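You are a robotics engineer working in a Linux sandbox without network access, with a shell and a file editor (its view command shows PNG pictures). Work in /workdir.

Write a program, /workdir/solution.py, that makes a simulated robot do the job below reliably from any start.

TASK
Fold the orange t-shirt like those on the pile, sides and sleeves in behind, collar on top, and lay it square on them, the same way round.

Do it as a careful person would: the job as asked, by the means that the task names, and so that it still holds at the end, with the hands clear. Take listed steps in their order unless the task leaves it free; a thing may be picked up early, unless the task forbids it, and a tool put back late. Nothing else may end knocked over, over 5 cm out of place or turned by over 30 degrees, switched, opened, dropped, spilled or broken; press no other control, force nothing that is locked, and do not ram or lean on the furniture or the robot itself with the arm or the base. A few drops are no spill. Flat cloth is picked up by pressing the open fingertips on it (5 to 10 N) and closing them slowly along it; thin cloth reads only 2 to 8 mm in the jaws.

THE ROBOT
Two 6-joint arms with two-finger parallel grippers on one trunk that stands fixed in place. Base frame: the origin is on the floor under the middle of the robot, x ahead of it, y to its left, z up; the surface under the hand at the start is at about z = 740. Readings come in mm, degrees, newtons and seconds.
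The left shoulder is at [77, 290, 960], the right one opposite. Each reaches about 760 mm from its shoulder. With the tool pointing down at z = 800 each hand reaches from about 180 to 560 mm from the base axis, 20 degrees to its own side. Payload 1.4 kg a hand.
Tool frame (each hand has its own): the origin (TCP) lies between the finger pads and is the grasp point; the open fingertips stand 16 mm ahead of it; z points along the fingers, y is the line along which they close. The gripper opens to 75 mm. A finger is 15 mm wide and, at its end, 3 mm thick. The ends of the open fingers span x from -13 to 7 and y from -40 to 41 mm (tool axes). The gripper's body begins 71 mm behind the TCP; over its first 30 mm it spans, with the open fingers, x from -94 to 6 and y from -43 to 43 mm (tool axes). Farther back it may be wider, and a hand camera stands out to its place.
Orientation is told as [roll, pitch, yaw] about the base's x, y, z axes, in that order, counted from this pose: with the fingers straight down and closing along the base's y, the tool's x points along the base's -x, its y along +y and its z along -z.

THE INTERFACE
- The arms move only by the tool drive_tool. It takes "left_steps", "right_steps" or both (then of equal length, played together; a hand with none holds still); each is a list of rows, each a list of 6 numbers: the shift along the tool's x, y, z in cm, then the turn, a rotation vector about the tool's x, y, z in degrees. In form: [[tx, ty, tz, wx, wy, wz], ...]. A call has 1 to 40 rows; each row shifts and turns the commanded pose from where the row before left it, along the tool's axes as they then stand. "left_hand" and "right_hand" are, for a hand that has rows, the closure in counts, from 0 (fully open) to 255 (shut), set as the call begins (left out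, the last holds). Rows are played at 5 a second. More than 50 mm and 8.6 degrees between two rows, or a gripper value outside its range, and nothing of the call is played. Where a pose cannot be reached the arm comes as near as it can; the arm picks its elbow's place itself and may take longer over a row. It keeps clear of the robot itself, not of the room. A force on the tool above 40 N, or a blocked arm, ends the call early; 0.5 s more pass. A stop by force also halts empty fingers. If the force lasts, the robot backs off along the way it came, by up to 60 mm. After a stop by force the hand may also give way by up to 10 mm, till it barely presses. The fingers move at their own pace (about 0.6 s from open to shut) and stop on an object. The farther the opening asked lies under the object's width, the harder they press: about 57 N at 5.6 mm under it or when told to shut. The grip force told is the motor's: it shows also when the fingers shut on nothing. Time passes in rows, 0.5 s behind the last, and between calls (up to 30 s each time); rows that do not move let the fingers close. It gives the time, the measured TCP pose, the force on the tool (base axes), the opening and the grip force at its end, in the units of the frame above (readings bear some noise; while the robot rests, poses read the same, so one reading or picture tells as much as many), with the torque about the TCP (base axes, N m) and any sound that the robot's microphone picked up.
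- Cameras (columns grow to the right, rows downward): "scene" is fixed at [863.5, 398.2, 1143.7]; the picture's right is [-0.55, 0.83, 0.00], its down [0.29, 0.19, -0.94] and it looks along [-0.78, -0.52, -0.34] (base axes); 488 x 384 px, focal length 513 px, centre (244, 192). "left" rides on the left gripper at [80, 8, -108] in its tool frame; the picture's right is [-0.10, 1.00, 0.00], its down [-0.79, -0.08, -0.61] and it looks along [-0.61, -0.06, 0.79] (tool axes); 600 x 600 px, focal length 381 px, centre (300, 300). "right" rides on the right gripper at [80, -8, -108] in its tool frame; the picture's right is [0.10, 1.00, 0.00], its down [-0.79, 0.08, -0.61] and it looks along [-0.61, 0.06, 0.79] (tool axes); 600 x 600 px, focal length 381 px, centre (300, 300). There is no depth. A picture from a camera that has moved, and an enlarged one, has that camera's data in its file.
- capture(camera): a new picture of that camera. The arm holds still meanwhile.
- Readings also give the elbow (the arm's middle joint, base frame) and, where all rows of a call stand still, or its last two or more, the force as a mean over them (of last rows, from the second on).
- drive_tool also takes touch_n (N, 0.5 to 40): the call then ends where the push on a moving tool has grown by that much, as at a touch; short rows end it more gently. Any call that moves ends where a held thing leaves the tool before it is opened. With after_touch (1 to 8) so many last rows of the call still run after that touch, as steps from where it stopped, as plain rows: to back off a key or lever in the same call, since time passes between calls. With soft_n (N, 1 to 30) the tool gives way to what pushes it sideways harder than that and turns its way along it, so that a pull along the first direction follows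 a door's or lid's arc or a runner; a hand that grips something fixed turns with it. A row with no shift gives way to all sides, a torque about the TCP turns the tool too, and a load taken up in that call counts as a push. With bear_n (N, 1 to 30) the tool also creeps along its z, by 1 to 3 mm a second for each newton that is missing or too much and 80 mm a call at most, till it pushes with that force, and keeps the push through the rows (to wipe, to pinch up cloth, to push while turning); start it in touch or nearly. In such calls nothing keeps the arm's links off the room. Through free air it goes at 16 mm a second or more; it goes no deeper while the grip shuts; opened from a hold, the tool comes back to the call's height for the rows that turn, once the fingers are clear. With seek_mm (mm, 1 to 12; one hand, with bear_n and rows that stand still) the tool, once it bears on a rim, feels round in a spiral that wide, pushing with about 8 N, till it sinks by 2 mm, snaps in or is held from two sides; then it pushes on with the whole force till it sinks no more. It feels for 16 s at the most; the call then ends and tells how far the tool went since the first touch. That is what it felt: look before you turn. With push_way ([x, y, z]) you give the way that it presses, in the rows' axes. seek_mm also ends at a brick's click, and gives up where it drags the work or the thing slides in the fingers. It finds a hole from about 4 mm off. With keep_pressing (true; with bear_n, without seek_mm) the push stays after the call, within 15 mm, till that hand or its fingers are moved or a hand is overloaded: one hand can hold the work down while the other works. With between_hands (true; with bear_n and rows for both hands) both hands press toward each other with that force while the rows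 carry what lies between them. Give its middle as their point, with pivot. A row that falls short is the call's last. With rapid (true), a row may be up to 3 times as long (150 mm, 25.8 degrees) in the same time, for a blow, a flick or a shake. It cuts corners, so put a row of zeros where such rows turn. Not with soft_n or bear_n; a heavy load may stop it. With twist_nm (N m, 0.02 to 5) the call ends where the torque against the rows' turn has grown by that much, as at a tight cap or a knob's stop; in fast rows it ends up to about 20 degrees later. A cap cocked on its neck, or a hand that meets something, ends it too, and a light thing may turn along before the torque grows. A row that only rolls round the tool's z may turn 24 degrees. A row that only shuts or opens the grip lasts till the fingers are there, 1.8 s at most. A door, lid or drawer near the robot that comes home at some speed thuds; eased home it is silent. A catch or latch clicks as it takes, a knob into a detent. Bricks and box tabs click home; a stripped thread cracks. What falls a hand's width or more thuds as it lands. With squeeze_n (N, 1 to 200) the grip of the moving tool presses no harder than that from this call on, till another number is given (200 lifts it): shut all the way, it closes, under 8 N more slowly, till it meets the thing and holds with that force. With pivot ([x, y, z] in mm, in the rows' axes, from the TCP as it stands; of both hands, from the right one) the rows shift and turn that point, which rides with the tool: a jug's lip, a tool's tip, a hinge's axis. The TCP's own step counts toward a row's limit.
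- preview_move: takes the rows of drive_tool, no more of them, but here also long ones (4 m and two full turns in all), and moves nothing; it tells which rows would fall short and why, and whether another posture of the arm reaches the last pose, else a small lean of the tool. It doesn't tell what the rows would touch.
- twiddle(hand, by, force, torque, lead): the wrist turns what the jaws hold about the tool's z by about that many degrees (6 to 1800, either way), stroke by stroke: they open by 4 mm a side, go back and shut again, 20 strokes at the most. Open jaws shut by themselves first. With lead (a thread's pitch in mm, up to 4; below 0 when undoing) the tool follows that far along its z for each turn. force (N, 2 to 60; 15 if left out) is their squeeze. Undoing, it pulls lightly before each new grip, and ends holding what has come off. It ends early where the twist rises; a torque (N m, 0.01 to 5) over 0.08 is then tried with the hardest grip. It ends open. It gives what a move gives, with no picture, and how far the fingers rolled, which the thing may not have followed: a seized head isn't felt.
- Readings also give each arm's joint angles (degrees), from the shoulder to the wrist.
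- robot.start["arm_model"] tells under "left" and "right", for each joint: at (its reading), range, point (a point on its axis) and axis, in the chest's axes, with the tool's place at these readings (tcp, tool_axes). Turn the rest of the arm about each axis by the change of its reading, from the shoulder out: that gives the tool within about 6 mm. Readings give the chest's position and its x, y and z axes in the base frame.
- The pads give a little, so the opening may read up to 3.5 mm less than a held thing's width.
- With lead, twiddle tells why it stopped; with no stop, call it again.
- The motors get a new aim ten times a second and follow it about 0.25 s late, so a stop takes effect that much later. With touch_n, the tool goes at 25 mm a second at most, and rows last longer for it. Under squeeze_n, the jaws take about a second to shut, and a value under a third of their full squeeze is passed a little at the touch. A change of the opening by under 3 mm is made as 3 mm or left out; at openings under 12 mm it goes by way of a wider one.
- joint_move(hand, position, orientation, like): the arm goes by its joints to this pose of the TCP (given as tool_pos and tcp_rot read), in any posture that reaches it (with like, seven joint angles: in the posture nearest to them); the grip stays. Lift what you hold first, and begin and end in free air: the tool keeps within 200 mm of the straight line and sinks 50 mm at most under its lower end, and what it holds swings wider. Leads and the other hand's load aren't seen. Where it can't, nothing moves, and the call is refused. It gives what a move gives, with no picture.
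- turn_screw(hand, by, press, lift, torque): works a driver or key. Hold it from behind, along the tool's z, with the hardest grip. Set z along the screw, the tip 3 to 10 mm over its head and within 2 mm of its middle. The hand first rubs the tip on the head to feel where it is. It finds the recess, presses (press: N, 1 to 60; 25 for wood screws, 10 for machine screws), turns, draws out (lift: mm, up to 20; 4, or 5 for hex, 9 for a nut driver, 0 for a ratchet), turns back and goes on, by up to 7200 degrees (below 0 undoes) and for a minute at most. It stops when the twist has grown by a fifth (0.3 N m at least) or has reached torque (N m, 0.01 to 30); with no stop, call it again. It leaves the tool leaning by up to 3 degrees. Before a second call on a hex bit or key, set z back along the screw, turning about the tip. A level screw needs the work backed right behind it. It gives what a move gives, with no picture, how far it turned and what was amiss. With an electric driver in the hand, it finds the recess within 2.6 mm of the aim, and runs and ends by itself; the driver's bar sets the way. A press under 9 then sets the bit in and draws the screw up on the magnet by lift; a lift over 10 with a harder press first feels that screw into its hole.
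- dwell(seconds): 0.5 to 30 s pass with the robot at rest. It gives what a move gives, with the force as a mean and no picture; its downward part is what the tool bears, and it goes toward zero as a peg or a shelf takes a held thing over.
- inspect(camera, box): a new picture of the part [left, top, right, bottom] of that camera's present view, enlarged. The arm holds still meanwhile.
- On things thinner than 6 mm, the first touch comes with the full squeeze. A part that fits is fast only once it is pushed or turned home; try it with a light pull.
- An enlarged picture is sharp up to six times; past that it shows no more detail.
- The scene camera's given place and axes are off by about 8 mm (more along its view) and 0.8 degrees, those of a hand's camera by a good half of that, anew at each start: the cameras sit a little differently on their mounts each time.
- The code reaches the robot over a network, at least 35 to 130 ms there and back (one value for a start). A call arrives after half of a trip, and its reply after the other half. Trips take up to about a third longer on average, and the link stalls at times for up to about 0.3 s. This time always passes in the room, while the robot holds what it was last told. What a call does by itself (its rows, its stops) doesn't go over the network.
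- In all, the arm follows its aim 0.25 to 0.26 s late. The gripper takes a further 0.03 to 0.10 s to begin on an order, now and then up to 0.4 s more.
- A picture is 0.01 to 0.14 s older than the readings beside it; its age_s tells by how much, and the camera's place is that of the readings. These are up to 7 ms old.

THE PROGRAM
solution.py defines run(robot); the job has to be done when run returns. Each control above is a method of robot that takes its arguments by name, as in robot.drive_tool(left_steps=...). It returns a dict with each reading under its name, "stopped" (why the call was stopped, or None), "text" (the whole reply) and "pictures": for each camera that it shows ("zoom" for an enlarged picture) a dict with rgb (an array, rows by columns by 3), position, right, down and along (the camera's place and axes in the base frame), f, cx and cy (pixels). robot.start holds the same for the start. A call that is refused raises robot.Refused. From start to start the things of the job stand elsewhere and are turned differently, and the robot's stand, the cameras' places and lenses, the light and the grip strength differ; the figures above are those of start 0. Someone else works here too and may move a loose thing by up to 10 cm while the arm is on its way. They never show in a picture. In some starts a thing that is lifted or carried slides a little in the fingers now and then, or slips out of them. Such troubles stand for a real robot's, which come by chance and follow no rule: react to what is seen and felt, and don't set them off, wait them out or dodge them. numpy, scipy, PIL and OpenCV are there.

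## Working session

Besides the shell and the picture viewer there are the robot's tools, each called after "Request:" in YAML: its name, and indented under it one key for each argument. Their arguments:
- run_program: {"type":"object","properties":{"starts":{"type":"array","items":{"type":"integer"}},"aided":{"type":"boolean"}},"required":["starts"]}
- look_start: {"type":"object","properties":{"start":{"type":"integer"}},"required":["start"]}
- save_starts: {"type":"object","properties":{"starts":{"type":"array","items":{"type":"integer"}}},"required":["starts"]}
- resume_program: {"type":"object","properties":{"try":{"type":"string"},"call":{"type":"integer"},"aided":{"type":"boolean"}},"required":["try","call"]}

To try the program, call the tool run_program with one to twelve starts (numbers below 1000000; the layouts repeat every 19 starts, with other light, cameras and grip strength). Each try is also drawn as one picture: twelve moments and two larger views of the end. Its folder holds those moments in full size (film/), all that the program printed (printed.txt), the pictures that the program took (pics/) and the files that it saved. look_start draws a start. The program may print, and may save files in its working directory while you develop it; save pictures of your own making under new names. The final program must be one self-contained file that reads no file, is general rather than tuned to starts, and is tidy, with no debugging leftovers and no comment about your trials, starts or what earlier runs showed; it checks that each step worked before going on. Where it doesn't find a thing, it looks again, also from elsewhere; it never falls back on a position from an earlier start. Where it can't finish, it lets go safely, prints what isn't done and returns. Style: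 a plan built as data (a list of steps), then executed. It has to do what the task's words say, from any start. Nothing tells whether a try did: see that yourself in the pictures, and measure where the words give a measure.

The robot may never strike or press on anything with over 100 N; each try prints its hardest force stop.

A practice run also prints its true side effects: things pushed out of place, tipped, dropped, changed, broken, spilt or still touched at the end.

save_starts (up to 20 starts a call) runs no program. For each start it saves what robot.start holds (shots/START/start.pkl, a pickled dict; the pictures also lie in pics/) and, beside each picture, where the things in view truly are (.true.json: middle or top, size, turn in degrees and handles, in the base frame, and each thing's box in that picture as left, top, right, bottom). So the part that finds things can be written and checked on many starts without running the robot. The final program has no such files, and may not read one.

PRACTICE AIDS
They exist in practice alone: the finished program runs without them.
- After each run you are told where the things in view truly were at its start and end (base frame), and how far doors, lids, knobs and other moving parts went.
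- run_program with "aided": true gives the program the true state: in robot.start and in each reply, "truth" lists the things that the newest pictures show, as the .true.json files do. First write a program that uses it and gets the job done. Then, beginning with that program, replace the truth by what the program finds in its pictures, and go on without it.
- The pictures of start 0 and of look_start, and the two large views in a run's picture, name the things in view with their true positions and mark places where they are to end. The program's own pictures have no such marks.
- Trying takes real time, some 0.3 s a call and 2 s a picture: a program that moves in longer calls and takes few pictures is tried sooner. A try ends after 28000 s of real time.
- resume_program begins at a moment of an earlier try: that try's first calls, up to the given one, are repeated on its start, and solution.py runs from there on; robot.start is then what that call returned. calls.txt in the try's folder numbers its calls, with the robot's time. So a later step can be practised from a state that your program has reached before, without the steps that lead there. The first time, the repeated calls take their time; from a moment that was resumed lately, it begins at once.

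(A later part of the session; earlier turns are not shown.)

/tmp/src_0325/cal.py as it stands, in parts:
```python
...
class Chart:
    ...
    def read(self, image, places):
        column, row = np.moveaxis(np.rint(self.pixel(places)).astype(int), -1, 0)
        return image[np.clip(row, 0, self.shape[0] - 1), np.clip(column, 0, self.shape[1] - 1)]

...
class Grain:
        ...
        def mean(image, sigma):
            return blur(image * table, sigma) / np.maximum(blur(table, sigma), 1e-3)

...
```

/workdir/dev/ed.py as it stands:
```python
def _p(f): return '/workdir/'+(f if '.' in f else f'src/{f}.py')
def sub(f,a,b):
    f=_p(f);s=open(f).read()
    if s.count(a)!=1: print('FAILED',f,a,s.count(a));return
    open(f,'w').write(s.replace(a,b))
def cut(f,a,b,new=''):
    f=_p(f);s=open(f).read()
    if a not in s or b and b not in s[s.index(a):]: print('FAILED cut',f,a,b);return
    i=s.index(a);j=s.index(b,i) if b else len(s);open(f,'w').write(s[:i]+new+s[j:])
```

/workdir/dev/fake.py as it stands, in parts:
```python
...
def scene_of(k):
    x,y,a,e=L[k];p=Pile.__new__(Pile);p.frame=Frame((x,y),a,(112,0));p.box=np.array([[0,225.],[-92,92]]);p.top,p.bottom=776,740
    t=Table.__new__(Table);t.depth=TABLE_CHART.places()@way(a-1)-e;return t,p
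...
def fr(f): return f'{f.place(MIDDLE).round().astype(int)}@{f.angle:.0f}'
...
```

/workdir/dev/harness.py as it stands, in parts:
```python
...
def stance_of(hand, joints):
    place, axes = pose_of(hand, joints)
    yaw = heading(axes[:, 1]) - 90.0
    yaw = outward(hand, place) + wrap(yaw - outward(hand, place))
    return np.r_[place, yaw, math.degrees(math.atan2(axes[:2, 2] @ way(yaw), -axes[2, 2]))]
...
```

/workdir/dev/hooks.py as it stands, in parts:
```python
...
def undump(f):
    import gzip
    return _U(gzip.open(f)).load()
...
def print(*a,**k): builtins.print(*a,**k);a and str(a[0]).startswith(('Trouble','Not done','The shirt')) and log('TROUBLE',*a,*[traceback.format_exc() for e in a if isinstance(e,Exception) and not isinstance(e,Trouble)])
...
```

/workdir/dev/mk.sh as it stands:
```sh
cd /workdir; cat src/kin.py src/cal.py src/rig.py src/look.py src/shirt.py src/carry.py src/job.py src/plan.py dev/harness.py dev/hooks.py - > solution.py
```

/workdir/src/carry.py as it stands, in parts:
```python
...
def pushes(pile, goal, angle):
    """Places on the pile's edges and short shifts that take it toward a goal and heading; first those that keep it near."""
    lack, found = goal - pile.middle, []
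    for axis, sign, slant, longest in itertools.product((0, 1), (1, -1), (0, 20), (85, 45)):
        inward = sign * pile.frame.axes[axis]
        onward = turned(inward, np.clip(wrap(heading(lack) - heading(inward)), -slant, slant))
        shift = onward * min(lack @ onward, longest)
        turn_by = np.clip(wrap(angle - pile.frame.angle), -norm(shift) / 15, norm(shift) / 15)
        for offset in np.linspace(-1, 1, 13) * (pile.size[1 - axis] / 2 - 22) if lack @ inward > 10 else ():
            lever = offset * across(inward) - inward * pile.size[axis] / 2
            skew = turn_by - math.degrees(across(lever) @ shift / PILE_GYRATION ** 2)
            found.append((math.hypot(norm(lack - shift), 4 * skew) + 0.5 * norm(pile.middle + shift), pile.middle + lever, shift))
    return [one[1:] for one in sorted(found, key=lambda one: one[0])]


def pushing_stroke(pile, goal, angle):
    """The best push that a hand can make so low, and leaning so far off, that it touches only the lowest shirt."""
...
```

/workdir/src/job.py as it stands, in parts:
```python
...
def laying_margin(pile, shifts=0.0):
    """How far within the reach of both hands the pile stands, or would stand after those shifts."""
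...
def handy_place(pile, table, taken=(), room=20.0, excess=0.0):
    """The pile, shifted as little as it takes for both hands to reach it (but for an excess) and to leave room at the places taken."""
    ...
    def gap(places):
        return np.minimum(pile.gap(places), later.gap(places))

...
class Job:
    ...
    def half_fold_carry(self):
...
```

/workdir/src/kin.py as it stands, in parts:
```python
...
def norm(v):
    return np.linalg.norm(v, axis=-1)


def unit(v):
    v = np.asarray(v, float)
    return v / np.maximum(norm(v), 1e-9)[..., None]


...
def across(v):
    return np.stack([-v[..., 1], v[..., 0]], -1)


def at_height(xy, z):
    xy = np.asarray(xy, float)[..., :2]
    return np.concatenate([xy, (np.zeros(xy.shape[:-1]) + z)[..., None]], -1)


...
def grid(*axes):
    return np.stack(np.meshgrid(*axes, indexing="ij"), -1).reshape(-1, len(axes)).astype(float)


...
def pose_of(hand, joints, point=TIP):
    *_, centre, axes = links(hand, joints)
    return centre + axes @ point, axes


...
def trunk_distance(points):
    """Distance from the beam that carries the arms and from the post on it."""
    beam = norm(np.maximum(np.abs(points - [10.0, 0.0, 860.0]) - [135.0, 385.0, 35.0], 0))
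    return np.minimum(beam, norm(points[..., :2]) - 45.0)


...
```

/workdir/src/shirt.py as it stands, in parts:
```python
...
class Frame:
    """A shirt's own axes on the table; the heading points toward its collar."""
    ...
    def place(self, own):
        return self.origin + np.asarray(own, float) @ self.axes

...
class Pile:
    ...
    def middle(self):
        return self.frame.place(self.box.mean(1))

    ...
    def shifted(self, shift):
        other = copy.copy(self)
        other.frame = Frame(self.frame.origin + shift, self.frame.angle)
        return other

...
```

View /workdir/pics/a.png

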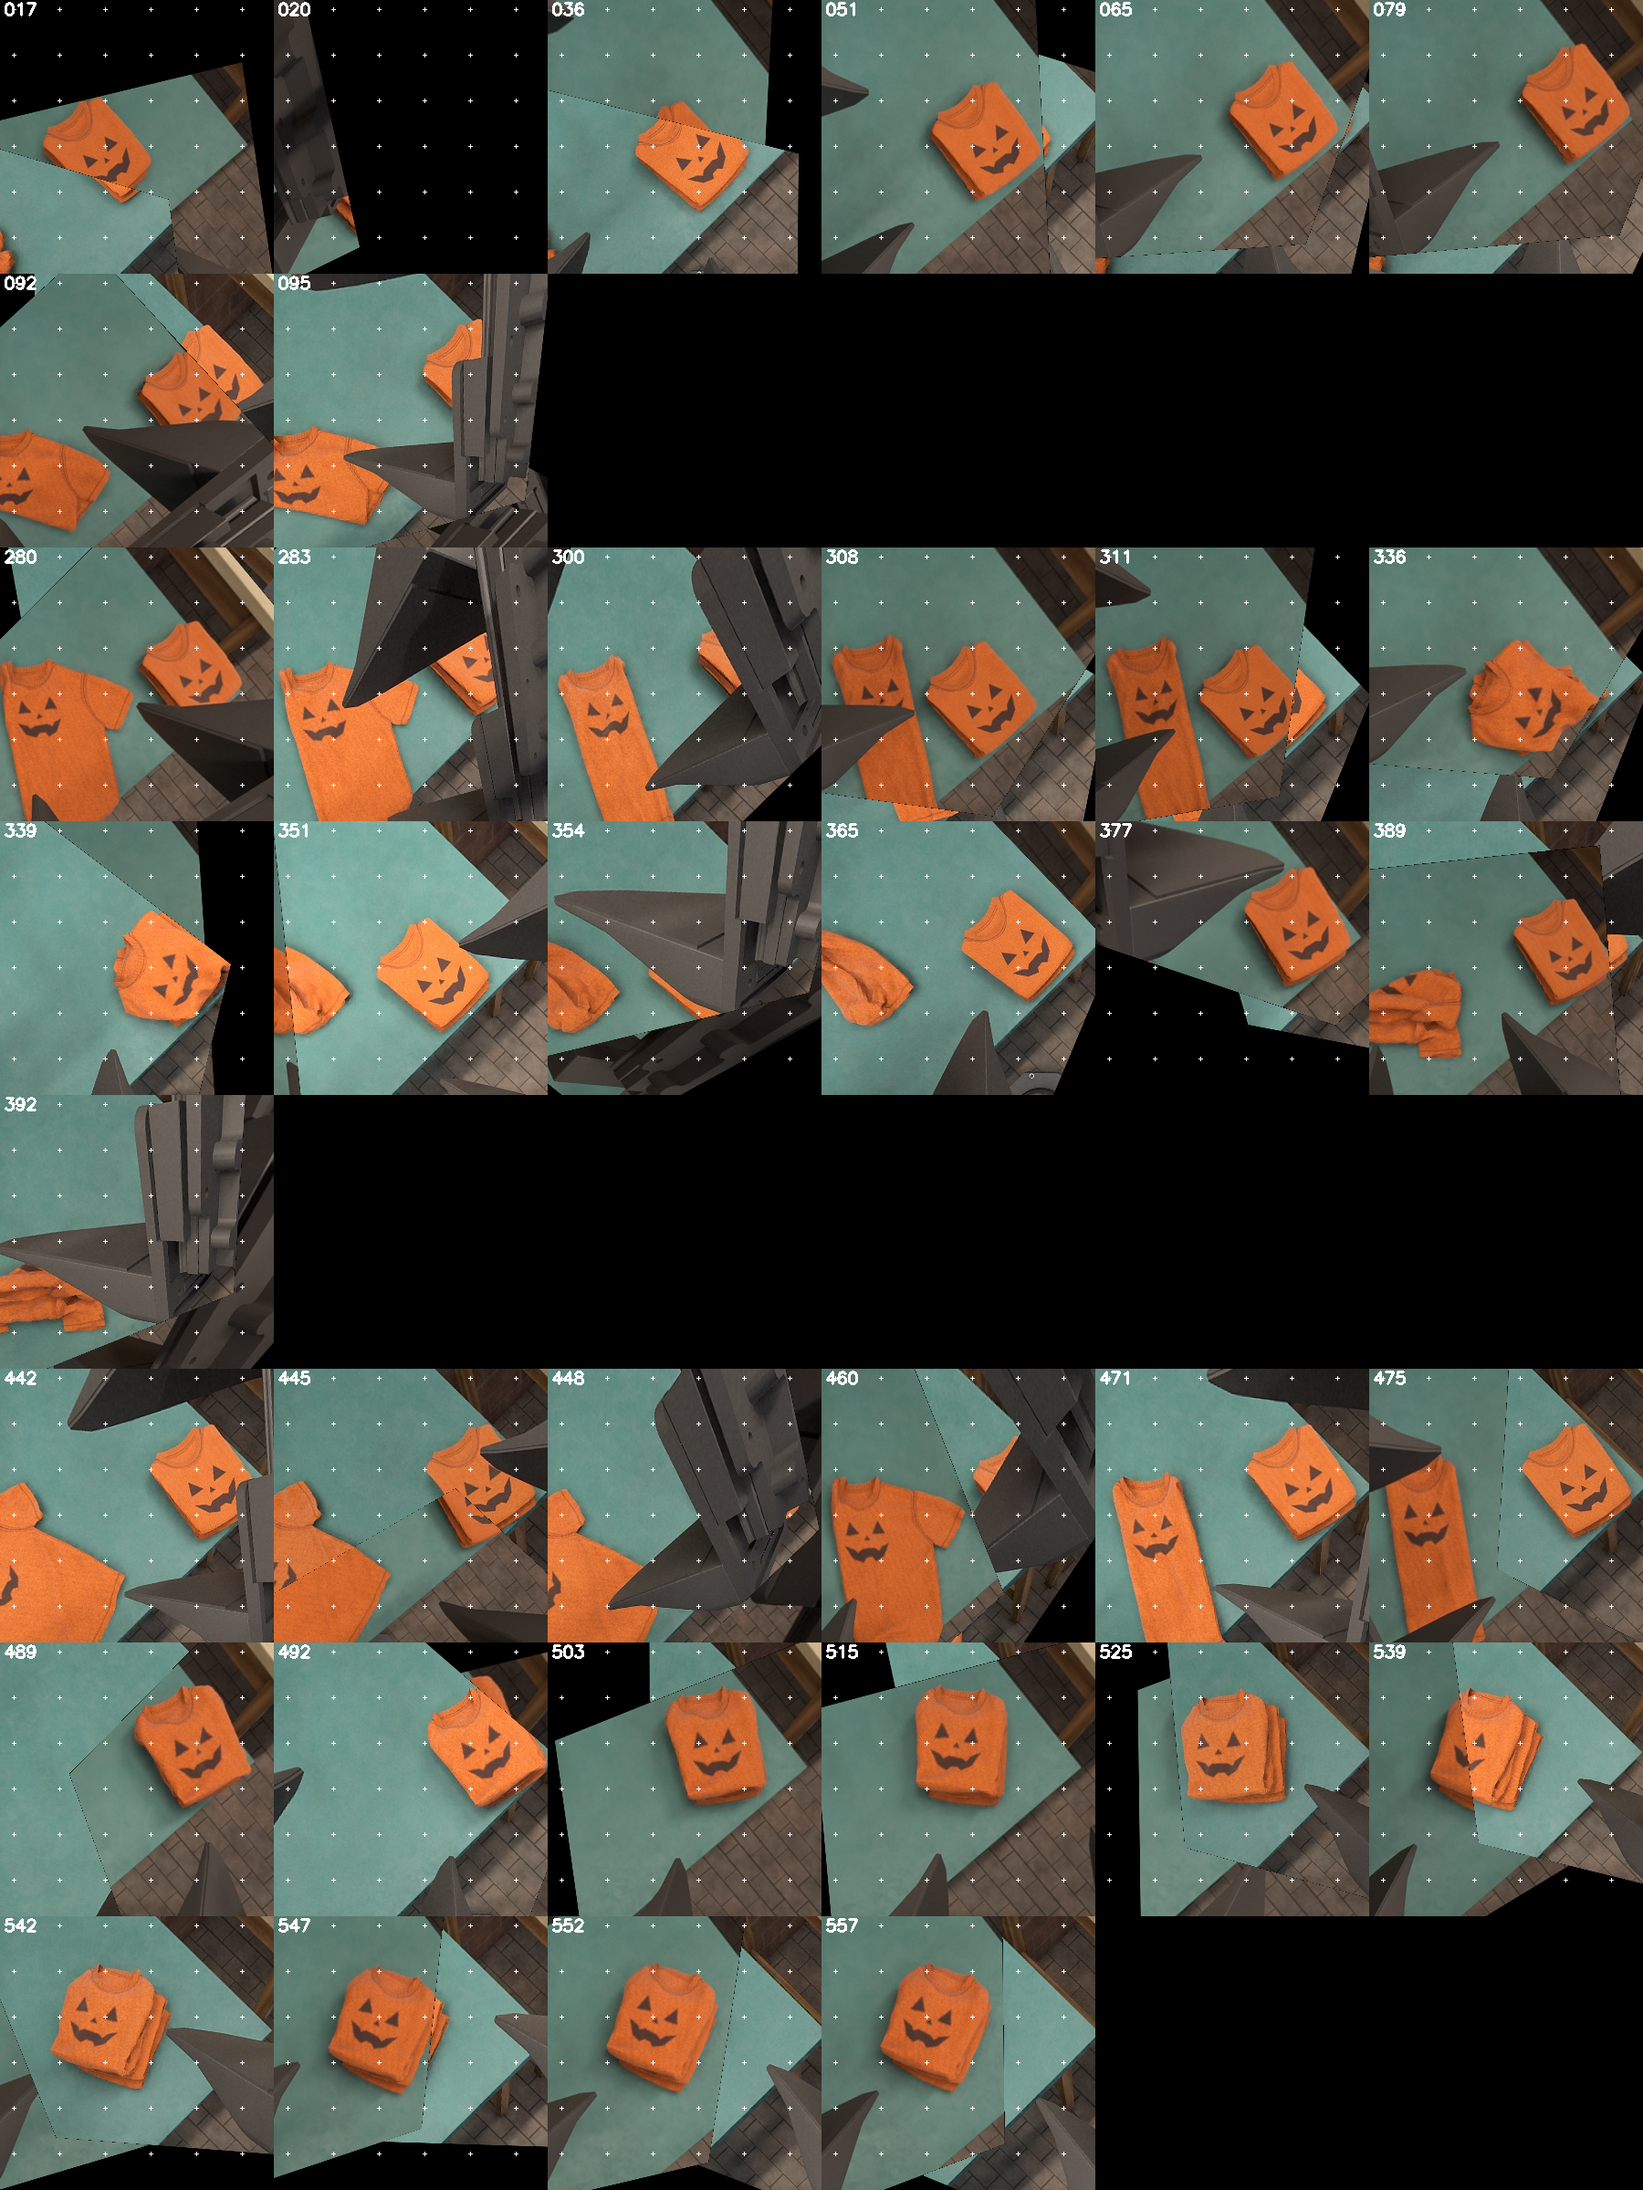

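```bash
cd /workdir; cat dev/t43.py; for r in runs/04[0-7]*; do s=${r##*start}; if [ $((s%19)) = 15 ]; then echo "== $r"; grep -h "^PILEAT\|^GOAL\|^PACKET\|^TROUBLE\|^PILE " $r/log.txt | cut -c1-100; fi; done | tail -90
```

```text
from fake import *
import fake,sys
class R:
    def tip(s,h): return np.array([0,0,742.])
    def __getattr__(s,n): return lambda *a,**k:None
fake.miss_of=lambda *a:np.zeros(3)
ost=fake.stroke;LAST=[]
def st(points,*a):
    r=ost(points,*a);LAST[:]=[points,*r];return r
fake.stroke=st
def slide(p,goal,on=False,ang=None):
    t0=time.time()
    try: sh=push(R(),p,goal.middle,goal.frame.angle if ang is None else ang);k='push';lever=LAST[0][0,:2]+30*unit(sh)-p.middle
    except OutOfReach:
        if on: raise
        sh=drag(R(),p,goal.middle);k='drag';lever=LAST[0][0,:2]-p.middle
    a=math.degrees(across(lever)@sh/PILE_GYRATION**2)
    p.frame=Frame(p.middle+sh*(1-(across(lever)@unit(sh))**2/PILE_GYRATION**2),p.frame.angle+a,p.box.mean(1))
    print('   ',k,LAST[1][0],np.round(stance_of(LAST[1],LAST[2][1])),'->',p.middle.round(),round(p.frame.angle),'margin',round(laying_margin(p)),round(time.time()-t0,1),flush=True)
for run,call in [a.split(':') for a in sys.argv[1:]]:
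    job=undump(f'/workdir/runs/{run}/state_{int(call):03d}.pkl')[0];t=job.table;home=job.pile_as_found or job.pile;home.box[0,1]=225;p=home.shifted(0.);n=0
    w=find_work_place(t,p);g=place_aside(p,t);print(run,'home',p.middle,'aside',g.middle,'work',fr(w))
    try:
        while norm(p.middle-g.middle)>12+3*n: slide(p,g);n+=1
        print('  sleeve gap',p.gap(w.place([[114,-248*first_side(w.angle)],[114,-282*first_side(w.angle)]])))
        rim=w.place(grid(range(0,425,30),[-85,0,85]))
        while laying_margin(p)<15 and n<20: g=handy_place(p,t,rim);print('  goal',g.middle,round(laying_margin(g)));slide(p,g,False,w.angle);n+=1
        ss=[half_fold_way({h:w.place([224,q*SIDE[h]]) for h in HANDS},740) for q in (50,56,62,67)]
        print('  lay',[cost(s+laying_way(s[-1][4],p),p.floor) for s in ss],'gap',p.gap(rim).min().round())
        while norm(p.middle-home.middle)>22 and n<30: slide(p,home,True);n+=1
    except Trouble as e: print('  !!',e)
GOAL [ 706.5 -142.2] 16
PILEAT pushed [ 647.1 -108.5] 21.0 margin 47 off [  35.6 -216.3]
GOAL [ 706.5 -142.2] 16
PILEAT pushed [ 655.4 -136.4] 17.5 margin 20 off [  43.9 -244.2]
GOAL [611.5 107.8] 47
PILEAT pushed [668.8 -70.4] -4.5 margin 0 off [  57.3 -178.1]
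GOAL [611.5 107.8] 47
PILEAT pushed [655.9  -0.3] -7.5 margin 35 off [  44.4 -108. ]
GOAL [611.5 107.8] 47
PILEAT pushed [627.7  72.8] 1.0 margin 42 off [ 16.2 -34.9]
GOAL [611.5 107.8] 47
PILEAT pushed [611.6 102.7] 6.0 margin 35 off [ 0.1 -5.1]
== runs/043_start1117
PILE [610.4 105.7] 46.5 [  6.5 227.  -89.7  92. ] 777.6 table 741.4 WORK [510. 180.] 16.0
GOAL [ 700.4 -144.3] 16
PILEAT pushed [578.1  23.9] 49.5 margin 62 off [-32.2 -81.8]
GOAL [ 700.4 -144.3] 16
PILEAT pushed [594.5  -1.2] 44.0 margin 61 off [ -15.8 -106.9]
TROUBLE Trouble the fingers have got on top of the lowest shirt
GOAL [ 700.4 -144.3] 16
PILEAT pushed [628.5 -65.4] 29.0 margin 62 off [  18.1 -171.1]
GOAL [ 700.4 -144.3] 16
PILEAT pushed [ 672.5 -132.6] 22.5 margin 16 off [  62.1 -238.3]
GOAL [610.4 105.7] 46
PILEAT pushed [665.6 -64.2] 6.0 margin 21 off [  55.3 -169.9]
GOAL [610.4 105.7] 46
PILEAT pushed [649.6   8.7] 1.0 margin 46 off [ 39.2 -96.9]
GOAL [610.4 105.7] 46
PILEAT pushed [634.2  79.5] -3.5 margin 40 off [ 23.8 -26.2]
GOAL [610.4 105.7] 46
PILEAT pushed [630.1 103.2] 2.0 margin 24 off [19.7 -2.4]
== runs/044_start1117
PILE [610.8 102.5] 47.0 [  4.5 226.  -89.7  89.7] 777.1 table 740.8 WORK [510. 180.] 16.0
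GOAL [ 700.8 -147.5] 47
PILEAT pushed [584.5  17. ] 51.5 margin 61 off [-26.3 -85.5]
GOAL [ 700.8 -147.5] 47
PILEAT pushed [626.4 -43.7] 35.0 margin 55 off [  15.6 -146.1]
GOAL [ 700.8 -147.5] 47
PILEAT pushed [ 685.  -100.5] 45.5 margin 17 off [  74.3 -202.9]
GOAL [ 700.8 -147.5] 47
PILEAT pushed [ 707.6 -133.4] 49.5 margin -24 off [  96.8 -235.9]
GOAL [610.8 102.5] 47
PILEAT pushed [727.7 -96.4] 47.0 margin -24 off [ 117.  -198.9]
TROUBLE Trouble a move was cut short: stopped in row 8 (right hand): the force on the tool passed it
GOAL [610.8 102.5] 47
PILEAT pushed [763.8 -21.2] 49.5 margin -83 off [ 153.1 -123.7]
GOAL [610.8 102.5] 47
PILEAT pushed [618.3  64.5] 26.5 margin 22 off [  7.5 -37.9]
GOAL [610.8 102.5] 47
PILEAT pushed [608.9  98.1] 29.5 margin 11 off [-1.9 -4.4]
== runs/045_start1117
PILE [613.3 110.5] 46.0 [  4.  226.  -89.   91.3] 779.1 table 741.6 WORK [520. 170.] 16.0
GOAL [ 708.3 -139.5] 46
PILEAT pushed [584.1  38.9] 51.5 margin 50 off [-29.2 -71.5]
GOAL [ 708.3 -139.5] 46
PILEAT pushed [616.8 -18.9] 35.0 margin 54 off [   3.5 -129.4]
GOAL [ 708.3 -139.5] 46
PILEAT pushed [665.6 -87.1] 42.5 margin 31 off [  52.3 -197.5]
GOAL [ 708.3 -139.5] 46
PILEAT pushed [ 711.4 -109.7] 55.0 margin -22 off [  98.1 -220.2]
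GOAL [613.3 110.5] 46
PILEAT pushed [ 717.4 -119.7] 55.0 margin -33 off [ 104.1 -230.2]
TROUBLE Trouble a move was cut short: stopped in row 3 (right hand): the force on the tool passed it
GOAL [613.3 110.5] 46
PILEAT pushed [ 711.4 -110.7] 55.0 margin -22 off [  98.1 -221.2]
TROUBLE Trouble a move was cut short: stopped in row 4 (right hand): the force on the tool passed it
GOAL [613.3 110.5] 46
PILEAT pushed [ 712.4 -110.7] 55.0 margin -23 off [  99.1 -221.2]
TROUBLE Trouble a move was cut short: stopped in row 3 (right hand): the force on the tool passed it
GOAL [613.3 110.5] 46
PILEAT pushed [ 710.4 -110.7] 55.0 margin -22 off [  97.1 -221.2]
TROUBLE Trouble a move was cut short: stopped in row 3 (right hand): the force on the tool passed it
== runs/047_start1155
PILE [608.6 102.6] 46.0 [  5.  226.5 -90.   90.7] 775.8 table 741.0 WORK [500. 180.] 16.0
GOAL [ 703.6 -142.4] 46
PILEAT pushed [586.5  28.3] 49.5 margin 53 off [-22.1 -74.3]
GOAL [ 703.6 -142.4] 46
PILEAT pushed [623.1 -30.4] 38.5 margin 51 off [  14.6 -133. ]
GOAL [ 703.6 -142.4] 46
PILEAT pushed [674.5 -87. ] 44.0 margin 22 off [  66.  -189.6]
GOAL [ 703.6 -142.4] 46
PILEAT pushed [ 716.9 -133.4] 45.5 margin -25 off [ 108.3 -236. ]
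TROUBLE Trouble: a move was cut short: stopped in row 6 (left hand): the force on the tool passed it
GOAL [601.5 -44. ] 14
PILEAT pushed [620.3 -40.8] 47.0 margin 56 off [  11.7 -143.4]
PACKET 1.11 chest [-3.9 -0.2] faults 0.17 0.01 0.00 0.26 0.01 1.11 0.86 rise 30 [-14.4  -0.4] 0.5 ou
GOAL [ 703.6 -142.4] 46
PILEAT pushed [ 673.7 -102. ] 43.5 margin 28 off [  65.1 -204.6]
GOAL [ 703.6 -142.4] 46
PILEAT pushed [ 706. -129.] 49.5 margin -20 off [  97.4 -231.6]
```

```bash
cd /workdir; sh dev/mk.sh </dev/null; cd dev; ls ../runs/047_start1155/state* | head -3; ls ../runs/046_start1151/state* | head -3;ls ../runs/047_start1160/state* | head -1; ls ../runs/047_start1157/state* | head -1; for r in ../runs/04[0-7]*; do s=${r##*start}; if [ $((s%19)) = 11 ]; then echo "== $r"; grep -h "^PILEAT\|^GOAL\|^PACKET\|^TROUBLE\|^PILE " $r/log.txt | cut -c1-100; fi; done | tail -50; for r in 046_start1141 046_start1144 047_start1157 047_start1163; do echo == $r;  grep -h "^PILEAT\|^PACKET\|^TROUBLE\|^PILE " ../runs/$r/log.txt | cut -c1-100; done
```

```text
../runs/047_start1155/state_012.pkl
../runs/047_start1155/state_015.pkl
../runs/047_start1155/state_026.pkl
../runs/046_start1151/state_027.pkl
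../runs/046_start1151/state_030.pkl
../runs/046_start1151/state_051.pkl
../runs/047_start1160/state_012.pkl
../runs/047_start1157/state_012.pkl
GOAL [ 300 -470] -16
PILEAT pushed [ 300.  -471.2] -9.5 margin -26 off [173.3 101.9]
GOAL [ 126.7 -573.1] -46
PILEAT pushed [ 210.5 -468.3] -15.0 margin -71 off [ 83.8 104.8]
GOAL [ 126.7 -573.1] -46
PILEAT pushed [ 154.9 -522.2] -32.0 margin -68 off [28.2 50.9]
GOAL [ 126.7 -573.1] -46
PILEAT pushed [ 117.6 -565. ] -40.5 margin -118 off [-9.1  8.1]
== ../runs/045_start1113
PILE [ 132.8 -571.3] -41.5 [  3.  220.  -92.   88.7] 777.8 table 740.3 WORK [ 520. -150.] -16.0
GOAL [ 300 -470] -16
PILEAT pushed [ 171.9 -506.8] -27.0 margin -48 off [39.1 64.5]
GOAL [ 300 -470] -16
PILEAT pushed [ 211.  -442.3] -15.0 margin -80 off [ 78.2 129. ]
GOAL [ 300 -470] -16
PILEAT pushed [ 250.8 -450.3] -6.5 margin -63 off [118.  120.9]
GOAL [ 300 -470] -16
PILEAT pushed [ 292.8 -454.8] -2.5 margin -24 off [160.  116.5]
GOAL [ 132.8 -571.3] -42
PILEAT pushed [ 211.7 -455.3] -4.0 margin -68 off [ 78.9 116. ]
GOAL [ 132.8 -571.3] -42
PILEAT pushed [ 172.4 -519.5] -15.5 margin -45 off [39.7 51.8]
GOAL [ 132.8 -571.3] -42
PILEAT pushed [ 133.5 -557.6] -27.0 margin -88 off [ 0.7 13.6]
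== ../runs/046_start1151
PILE [ 128.6 -569.9] -46.0 [  9.  218.5 -89.   86.3] 782.5 table 739.3 WORK [ 520. -150.] -16.0
GOAL [ 343.6 -329.9] -14
PILEAT pushed [ 178.6 -504.7] -33.5 margin -62 off [50.  65.2]
GOAL [ 358.6 -324.7] -14
PILEAT pushed [ 218.4 -429. ] -21.0 margin -75 off [ 89.8 141. ]
GOAL [ 368.4 -334. ] -14
PILEAT pushed [ 253.9 -359.4] -4.0 margin -61 off [125.2 210.5]
GOAL [ 353.9 -369.4] -14
PILEAT pushed [ 267.8 -356.7] -4.5 margin -51 off [139.2 213.2]
TROUBLE Trouble: the fingers ride up on the lowest shirt
GOAL [ 352.8 -376.7] -14
PILEAT pushed [ 264.6 -369.5] -7.0 margin -50 off [135.9 200.4]
GOAL [ 359.6 -369.5] -14
PILEAT pushed [ 279.  -340.1] -8.5 margin -45 off [150.4 229.9]
GOAL [ 359.  -360.1] -14
PILEAT pushed [ 346.6 -355.9] -11.5 margin 21 off [218. 214.]
PACKET 1.42 rise 30 [ 0.3 12.7] -0.5 out 28 collar/right [-2.3  4.1] fold/left [11.5 28.4]
GOAL [ 128.6 -569.9] -46
PILEAT pushed [ 255.4 -352.1] -17.5 margin -73 off [126.8 217.8]
GOAL [ 128.6 -569.9] -46
PILEAT pushed [ 213.6 -416.1] -29.0 margin -68 off [ 84.9 153.8]
GOAL [ 128.6 -569.9] -46
PILEAT pushed [ 165.9 -471.5] -44.5 margin -80 off [37.3 98.4]
GOAL [ 128.6 -569.9] -46
PILEAT pushed [ 124.7 -541.8] -44.5 margin -105 off [-3.9 28.1]
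== 046_start1141
PILE [ 775.9 -141. ] 47.0 [  4.5 225.5 -92.   92. ] 777.1 table 740.8 WORK [490. 150.] 16.0
PILEAT pushed [612.6 -82. ] 38.0 margin 81 off [-163.3   59. ]
PACKET 0.59 rise 36 [-10.6 -10.1] 0.5 out 12 collar/right [11.6  5.2] fold/left [5.7 7.1]
PILEAT pushed [ 672.7 -121.1] 53.0 margin 5 off [-103.2   19.9]
PILEAT pushed [ 719.1 -163.4] 40.0 margin -38 off [-56.8 -22.4]
PILEAT pushed [ 765.2 -138.1] 45.0 margin -65 off [-10.7   2.9]
PACKET 0.6 rise 37 [ -9.5 -11.3] 0.5 out 8 collar/right [7.6 6.1] fold/left [8.3 7.6]
TROUBLE The shirt lies folded on the pile.
== 046_start1144
PILE [ 779.1 -139.8] 47.0 [  4.5 225.  -92.7  92. ] 774.9 table 739.9 WORK [490. 150.] 16.0
PILEAT pushed [612.8 -79.7] 40.5 margin 80 off [-166.3   60.1]
PACKET 0.88 rise 30 [-3.9  1.5] -5.5 out 18 collar/right [ 8.2 11.4] fold/left [ 6.2 17.5]
PILEAT pushed [ 681.1 -116.2] 53.0 margin 2 off [-98.   23.6]
PILEAT pushed [ 732. -159.] 43.0 margin -49 off [-47.1 -19.2]
PILEAT pushed [ 773.3 -139.3] 42.0 margin -67 off [-5.8  0.5]
PACKET 1.07 rise 31 [-4.7  1.6] -5.5 out 21 collar/right [ 7.3 11.6] fold/left [10.1 21.4]
TROUBLE The shirt lies folded on the pile.
== 047_start1157
PILE [ 728.5 -185.5] 49.5 [  1.  220.  -94.   90.3] 775.9 table 739.3 WORK [460. 120.] 24.0
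PILEAT pushed [623.5 -89.7] 53.5 margin 63 off [-105.1   95.8]
PACKET 0.91 chest [0.6 6.3] faults 0.91 0.42 0.79 0.04 0.42 0.83 0.82 rise 41 [-9.1  0.6] 5.0 out 14
PILEAT pushed [ 666.3 -142.2] 39.5 margin 19 off [-62.3  43.4]
PILEAT pushed [ 710.1 -171.5] 55.5 margin -60 off [-18.5  14. ]
PILEAT pushed [ 722.3 -179.6] 52.0 margin -68 off [-6.3  6. ]
PACKET 1.01 chest [2.3 9.2] faults 0.90 0.42 0.96 0.16 0.62 1.01 0.85 rise 41 [-7.4  3.5] 5.0 out 17
TROUBLE The shirt lies folded on the pile.
== 047_start1163
PILE [ 775.6 -140.3] 46.5 [  3.5 225.5 -92.3  91.7] 776.1 table 739.7 WORK [490. 150.] 16.0
PILEAT pushed [615.9 -75.6] 43.5 margin 75 off [-159.5   63.5]
PACKET 1.43 chest [ -4.9 -15.2] faults 0.44 0.49 1.38 0.33 1.01 1.26 1.43 rise 34 [-16.3 -24.9] -4.5
PILEAT pushed [620.7 -78.4] 44.0 margin 72 off [-154.7   60.7]
TROUBLE Trouble: a move was cut short: stopped in row 3 (left hand): the force on the tool passed it
PILEAT pushed [ 700.6 -111.3] 49.5 margin -4 off [-74.7  27.8]
PILEAT pushed [ 727.1 -123.7] 44.0 margin -24 off [-48.3  15.4]
TROUBLE Trouble: the fingers ride up on the lowest shirt
PILEAT pushed [ 732.1 -125.7] 44.0 margin -29 off [-43.3  13.4]
TROUBLE Trouble: the fingers ride up on the lowest shirt
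PILEAT pushed [ 737.1 -126.7] 44.0 margin -34 off [-38.3  12.4]
TROUBLE Trouble: the fingers ride up on the lowest shirt
PILEAT pushed [ 741.1 -127.7] 44.0 margin -37 off [-34.3  11.4]
TROUBLE Trouble: the fingers ride up on the lowest shirt
PILEAT pushed [ 742.1 -128.7] 44.0 margin -39 off [-33.3  10.4]
TROUBLE Trouble: the fingers ride up on the lowest shirt
PILEAT pushed [620.5 -74. ] 45.5 margin 70 off [-154.9   65.1]
PACKET 1.56 chest [12.5 -5.3] faults 0.78 0.37 0.68 0.83 0.35 1.56 1.06 rise 39 [ 2.7 -1.4] -3.0 out
```

```bash
cd /workdir; cp -r src /tmp/src_048; cat > /tmp/e.py <<'EOF'
exec(open('dev/ed.py').read())
sub('carry','''first those that keep it near."""
    lack, found = goal - pile.middle, []
''','''first those that keep it near.

    The trunk's beam would strip the top shirt off a pile that passes under it.
    """
    lack, found = goal - pile.middle, []
    face = pile.frame.place(grid(*(np.linspace(low, high, 9) for low, high in pile.box)))
''')
sub('carry','''        for offset in np.linspace(-1, 1, 13)''','''        crowding = 4 * max(45 - trunk_distance(at_height(face + shift, 860.0)).min(), 0)
        for offset in np.linspace(-1, 1, 13)''')
sub('carry','''found.append((math.hypot(norm(lack - shift), 4 * skew) + 0.5 * norm(pile.middle + shift), pile.middle + lever, shift))''',
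'''cost = math.hypot(norm(lack - shift), 4 * skew) + 0.5 * norm(pile.middle + shift) + crowding
            found.append((cost, pile.middle + lever, shift))''')
EOF
python3 /tmp/e.py; sh dev/mk.sh </dev/null; cat > dev/t63.py <<'EOF'
from fake import *
import fake,sys
rng=np.random.default_rng(1)
def clear(p): return trunk_distance(at_height(p.frame.place(grid(*(np.linspace(l,h,15) for l,h in p.box))),860.)).min()
def slide(p,goal,ang,noise):
    hand,track,sh=pushing_stroke(p,goal,ang);lever=pose_of(hand,track[1])[0][:2]+30*unit(sh)-p.middle+noise*rng.normal(0,6,2)
    sh=sh*(1-(6+noise*rng.normal(0,4))/norm(sh));w=across(lever)@sh/(95**2+lever@lever)
    p.frame=Frame(p.middle+sh-w*across(lever)*0.7,p.frame.angle+math.degrees(w)+noise*rng.normal(0,3),p.box.mean(1));return hand[0]
for a in sys.argv[1:]:
    k,x,y,ang=map(int,a.split(','));t,home=scene_of(k)
    if k==11: home=home.shifted(np.array([-15,5]))
    for noise in (0,1,1):
        p=home.shifted(0.);p.frame=Frame((x,y),ang,p.box.mean(1));n=0;print(a,end=': ')
        try:
            while norm(p.middle-home.middle)>22 and n<12: h=slide(p,home.middle,home.frame.angle,noise);n+=1;print(f'{h}({p.middle[0]:.0f},{p.middle[1]:.0f})@{p.frame.angle:.0f}'+(f'c{clear(p):.0f}' if k==11 else ''),end=' ')
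        except Trouble as e: print('!!',end='')
        print(flush=True)
EOF
cd dev; (time python3 t63.py 15,620,-40,47 15,600,-35,40 15,690,-90,46 15,610,-50,54 > /tmp/o1 ) 2>&1 | grep real & python3 t63.py 11,347,-356,-12 11,358,-307,-4 11,370,-340,-18 1,613,-82,38 > /tmp/o2; wait; cat /tmp/o1 /tmp/o2
```

```text
real	0m9.249s
15,620,-40,47: r(587,32)@44 r(619,102)@45 
15,620,-40,47: r(586,31)@47 r(621,104)@47 
15,620,-40,47: r(586,34)@43 r(613,99)@49 
15,600,-35,40: r(572,39)@41 r(603,109)@45 
15,600,-35,40: r(573,36)@43 r(603,108)@47 
15,600,-35,40: r(574,40)@36 r(610,105)@39 
15,690,-90,46: r(670,-19)@37 r(645,55)@31 r(630,89)@27 r(622,110)@25 
15,690,-90,46: r(670,-19)@39 r(655,47)@28 r(631,111)@23 
15,690,-90,46: r(671,-18)@35 r(643,61)@26 r(629,99)@23 
15,610,-50,54: r(577,18)@46 r(610,90)@45 r(604,103)@45 
15,610,-50,54: r(577,19)@48 r(608,95)@43 
15,610,-50,54: r(573,21)@48 r(608,91)@45 r(615,109)@47 
11,347,-356,-12: r(300,-418)@-17c45 r(269,-488)@-25c44 r(230,-554)@-32c50 r(164,-596)@-38c69 r(140,-573)@-40c46 
11,347,-356,-12: r(303,-414)@-14c48 r(279,-489)@-21c49 r(229,-537)@-29c34 r(169,-584)@-30c63 r(141,-571)@-32c48 
11,347,-356,-12: r(301,-419)@-20c46 r(267,-488)@-29c44 r(224,-550)@-38c51 r(158,-582)@-47c52 r(134,-573)@-46c43 
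11,358,-307,-4: l(320,-375)@-9c59 r(299,-449)@-17c54 r(269,-519)@-24c56 r(210,-570)@-30c51 r(144,-552)@-35c27 r(134,-565)@-36c40 
11,358,-307,-4: l(318,-376)@-10c57 r(297,-446)@-16c51 r(269,-513)@-30c60 r(201,-561)@-35c39 r(153,-590)@-36c64 r(136,-572)@-41c44 
11,358,-307,-4: l(317,-375)@-11c55 r(295,-449)@-17c50 r(263,-524)@-22c50 r(198,-579)@-29c59 r(137,-562)@-32c40 
11,370,-340,-18: r(317,-397)@-23c50 r(279,-463)@-31c43 r(233,-524)@-38c43 r(163,-559)@-44c30 r(139,-570)@-45c41 
11,370,-340,-18: r(318,-393)@-26c47 r(277,-459)@-29c39 r(229,-531)@-35c41 r(159,-569)@-41c41 r(150,-573)@-41c45 
11,370,-340,-18: r(317,-397)@-23c51 r(277,-470)@-28c44 r(235,-531)@-32c41 r(166,-575)@-29c55 r(137,-567)@-31c45 
1,613,-82,38: l(682,-117)@43 r(754,-149)@46 r(782,-135)@46 
1,613,-82,38: l(685,-124)@41 r(761,-156)@53 r(783,-142)@49 
1,613,-82,38: l(683,-116)@41 r(755,-148)@47 r(783,-135)@46 
```

```bash
cd /workdir; sed -n 280,312p runs/048_start1174/calls.txt | tr '\n' ';'; echo; sed -n 422,440p runs/048_start1174/calls.txt | tr '\n' ';'; cat dev/t55.py; python3 -c "
import cv2,numpy as np,glob
fs=[f for n in (311,312,336,337,339,340) for f in glob.glob(f'runs/048_start1174/pics/{n}_*.png')]
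ims=[cv2.imread(f) for f in fs];cv2.imwrite('pics/a.png',np.vstack([np.hstack(ims[:3]),np.hstack(ims[3:])]))"
```

```text
280 608.4 s drive_tool;281 609.4 s drive_tool;282 610.4 s drive_tool;283 611.7 s drive_tool;284 613.0 s drive_tool;285 618.6 s drive_tool;286 619.6 s drive_tool;287 623.4 s drive_tool;288 626.9 s drive_tool;289 630.5 s drive_tool;290 631.5 s drive_tool;291 632.7 s drive_tool;292 636.7 s drive_tool;293 636.8 s capture;294 637.1 s capture;295 639.0 s drive_tool;296 639.0 s capture;297 639.4 s capture;298 647.7 s drive_tool;299 648.5 s drive_tool;300 649.9 s drive_tool;301 651.9 s drive_tool;302 652.9 s drive_tool;303 659.8 s drive_tool;304 661.0 s drive_tool;305 661.9 s drive_tool;306 666.5 s drive_tool;307 666.6 s capture;308 667.0 s capture;309 670.2 s drive_tool;310 670.3 s capture;311 670.8 s capture;312 677.0 s drive_tool;
422 911.0 s capture;423 911.5 s capture;424 914.7 s drive_tool;425 914.8 s capture;426 915.3 s capture;427 950.9 s drive_tool;428 951.8 s drive_tool;429 953.2 s drive_tool;430 955.4 s drive_tool;431 956.5 s drive_tool;432 959.4 s drive_tool;433 964.0 s drive_tool;434 966.6 s drive_tool;435 967.6 s drive_tool;436 968.8 s drive_tool;437 972.1 s drive_tool;438 972.2 s capture;439 972.6 s capture;440 974.7 s drive_tool;from fake import *
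import fake,sys
old=fake.half_fold_way
for name,call,job,rows,pk in undump('/tmp/lays.pkl'):
    if name<'046' or not any(a in name for a in sys.argv[1:]): continue
    job.lay_shift=np.zeros(2);print(name,call,'strip',fr(job.shirt.frame),'pile',job.pile.middle.round(),job.pile.frame.angle,pk[:5])
    for care in (6,24):
        def hw(p,z):
            s=old(p,z);s[0][6]=care;return s
        fake.half_fold_way=hw
        try: c=job.half_fold_carry()
        except Trouble as e: print(e);continue
        print('   ',care,round(c.cost),len(c.pinches),'w',round(c.stations[0,4]),*['/'.join(','.join(map(str,np.round(stance_of(h,t[i])[3:]).astype(int))) for h,t in c.tracks.items()) for i in c.marks[[0,1,2,4,6,8]]])
```

View /workdir/pics/a.png

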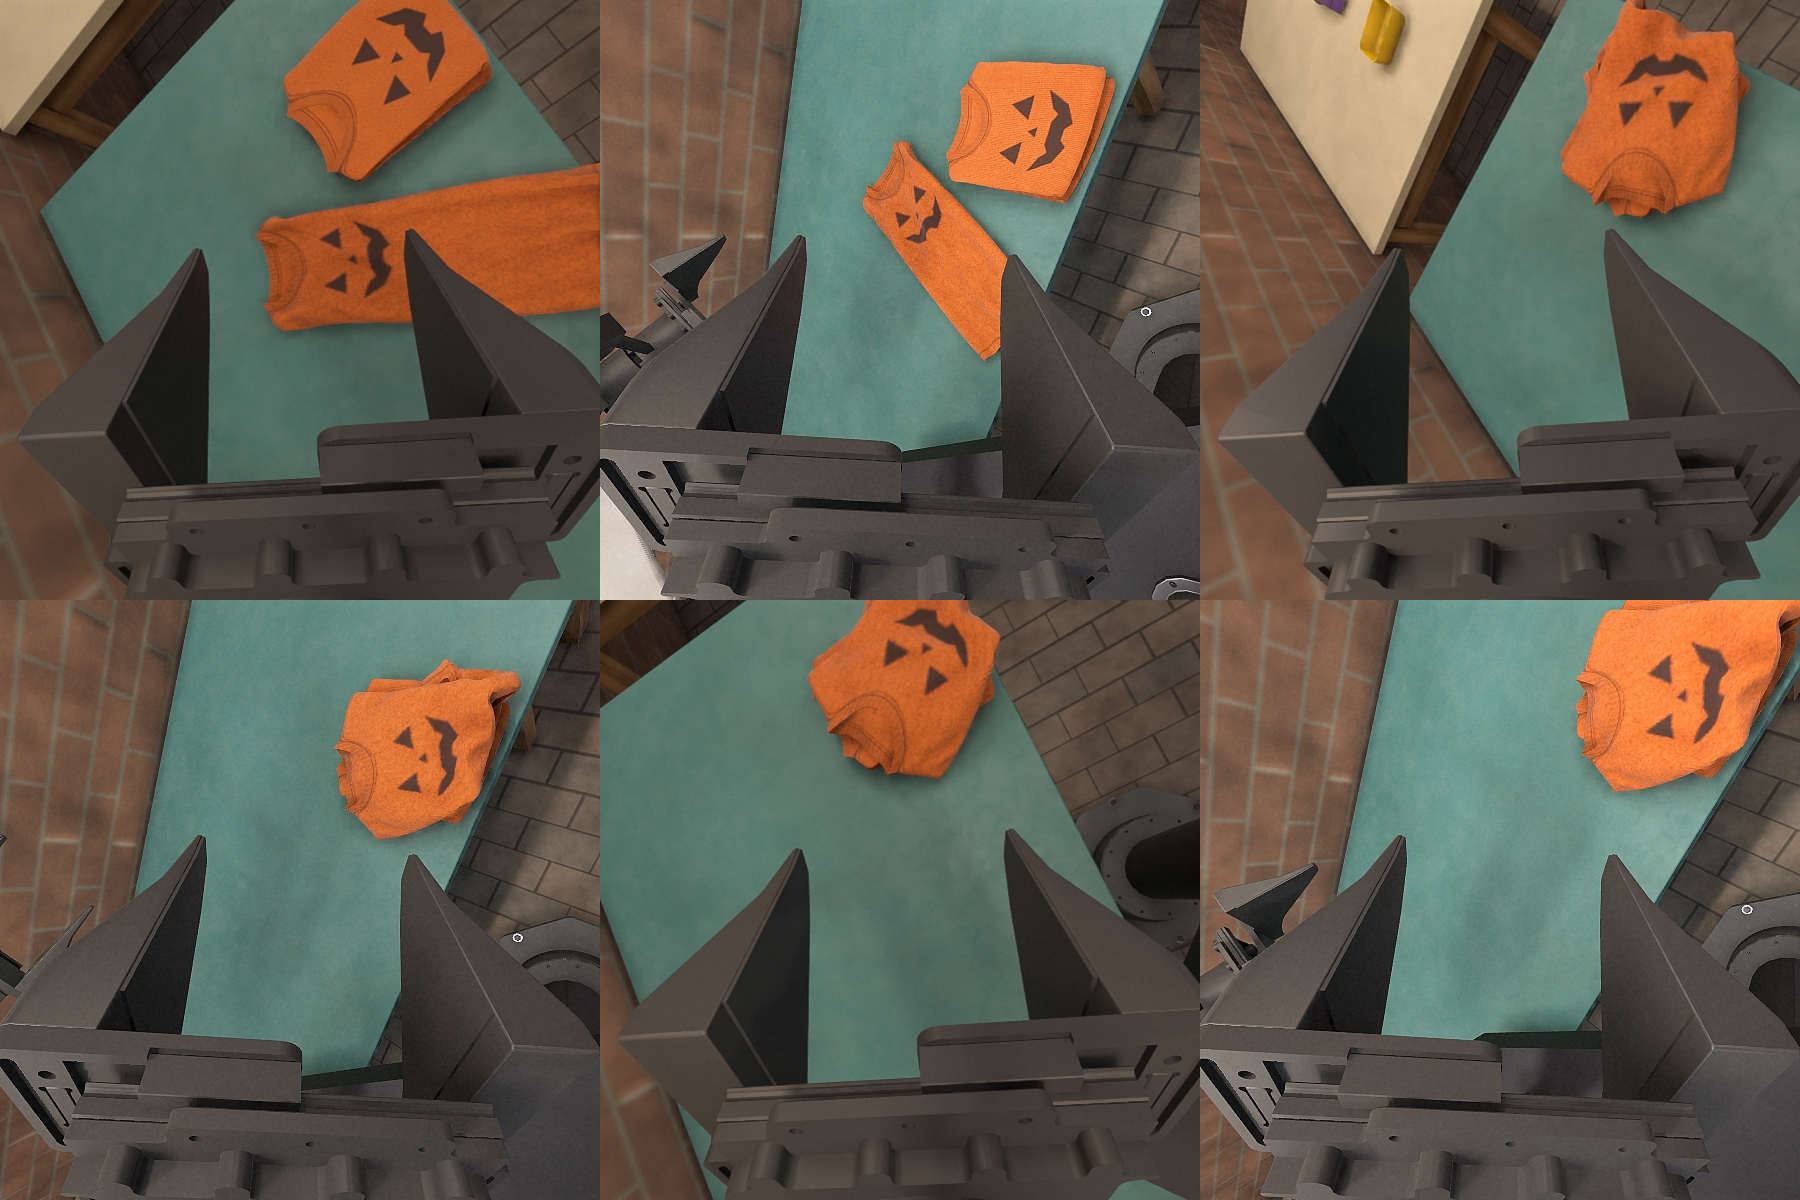

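```bash
cd /workdir; sed -n 258,282p runs/048_start1174/calls.txt | tr '\n' ';'; echo; grep -n "^LOOK\|^PILEAT\|^PACKET" runs/047_start1155/log.txt | cut -c1-70 | sed -n 14,22p; ls runs/047_start1155/state*| cut -c26-28 | tr '\n' ' '; cat > dev/t64.py <<'EOF'
from fake import *
import sys,glob
fs=sorted(glob.glob('/workdir/runs/047_start1155/state*'))
for f in fs:
    if 250<int(f[-7:-4])<284:
        job=undump(f)[0]
        if len(job.folded)==2: break
print(f,fr(job.shirt.frame));job.lay_shift=np.zeros(2);p=job.pile
for room in (20,40,60):
    print(room,handy_place(p,job.table,job.shirt.rim[::8],room).middle)
for x,y,a in ((600,-35,46),(600,-35,52),(620,-41,47),(620,-41,53),(630,-60,46),(630,-60,53),(650,-60,46),(660,-75,46),(685,-100,42)):
    p.frame=Frame((x,y),a,p.box.mean(1))
    try: c=job.half_fold_carry()
    except Trouble as e: print(e);continue
    print(x,y,a,'gap',round(p.gap(job.shirt.rim).min()),'margin',round(laying_margin(p)),'cost',round(c.cost),len(c.pinches),'w',round(c.stations[0,4]),*['/'.join(','.join(map(str,np.round(stance_of(h,t[i])[3:]).astype(int))) for h,t in c.tracks.items()) for i in c.marks[[0,1,2,4,6,8]]],flush=True)
EOF
cd dev; python3 t64.py
```

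```text
258 547.9 s drive_tool;259 552.6 s drive_tool;260 552.7 s capture;261 553.0 s capture;262 562.1 s drive_tool;263 564.5 s drive_tool;264 568.9 s drive_tool;265 570.4 s drive_tool;266 573.5 s drive_tool;267 573.6 s capture;268 573.9 s capture;269 576.3 s drive_tool;270 576.4 s capture;271 576.7 s capture;272 595.8 s drive_tool;273 598.5 s drive_tool;274 599.8 s drive_tool;275 602.0 s drive_tool;276 603.0 s drive_tool;277 604.0 s drive_tool;278 605.3 s drive_tool;279 606.6 s drive_tool;280 608.4 s drive_tool;281 609.4 s drive_tool;282 610.4 s drive_tool;
241:LOOK 190 second mid [488.6 165.5] 20 front 1 print 0.94 open None 
274:LOOK 216 spread mid [633.6 189.1] 81 front 1 print 0.93 open None 
297:LOOK 234 spread mid [430.2 315.9] 64 front 1 print 0.99 open None 
322:LOOK 248 first_ mid [497.9 192.3] 14 front 1 print 0.96 open None 
343:LOOK 259 second mid [502.5 182.1] 14 front 1 print 0.96 open None 
352:PILEAT pushed [620.3 -40.8] 47.0 margin 56 off [  11.7 -143.4]
379:PACKET 1.11 chest [-3.9 -0.2] faults 0.17 0.01 0.00 0.26 0.01 1.11
396:LOOK 296 find_s mid [575.7 283.1] front 0 print 0.09 open None top
408:PILEAT pushed [ 673.7 -102. ] 43.5 margin 28 off [  65.1 -204.6]
012 015 026 037 048 059 067 078 096 114 132 145 163 174 190 216 234 248 259 266 285 296 307 318 329 344 363 377 391 405 421 437 453 /workdir/runs/047_start1155/state_259.pkl [503 182]@14
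20 [601.5 -44. ]
40 [606.5 -54. ]
60 [621.5 -69. ]
600 -35 46 gap 16 margin 72 cost 64 2 w 122 -91,44/59,44 -76,55/99,62 -61,55/94,75 -44,67/56,96 -44,55/80,75 -44,44/76,55
600 -35 52 gap 11 margin 71 cost 54 1 w 112 -91,44/74,44 -76,55/100,62 -61,67/95,75 -38,67/57,96 -38,67/81,75 -38,55/82,55
620 -41 47 gap 27 margin 56 cost 49 1 w 122 -76,44/74,44 -76,55/99,62 -61,55/94,75 -43,67/55,96 -43,55/79,75 -43,44/77,55
620 -41 53 gap 22 margin 56 cost 52 1 w 122 -76,44/74,44 -76,55/99,62 -61,67/94,75 -37,67/56,96 -37,55/80,75 -37,44/83,67
630 -60 46 gap 48 margin 54 cost 46 1 w 100 -91,44/89,44 -76,55/89,55 -61,55/95,75 -40,75/54,96 -47,62/78,75 -44,55/76,55
630 -60 53 gap 43 margin 55 cost 46 1 w 112 -76,44/89,44 -76,55/100,62 -61,67/95,75 -40,75/55,96 -38,62/78,75 -37,55/68,55
650 -60 46 gap 54 margin 36 cost 43 1 w 112 -76,44/89,44 -76,55/100,62 -61,55/95,75 -39,75/45,96 -46,62/77,75 -44,55/76,55
660 -75 46 gap 71 margin 32 cost 43 1 w 112 -76,44/89,44 -76,55/100,62 -61,55/95,75 -40,75/35,107 -47,62/66,86 -44,44/76,67
685 -100 42 gap 105 margin 17 cost 36 1 w 112 -76,44/89,44 -76,55/103,54 -61,55/99,67 -41,86/34,96 -48,67/89,73 -48,55/136,27
```

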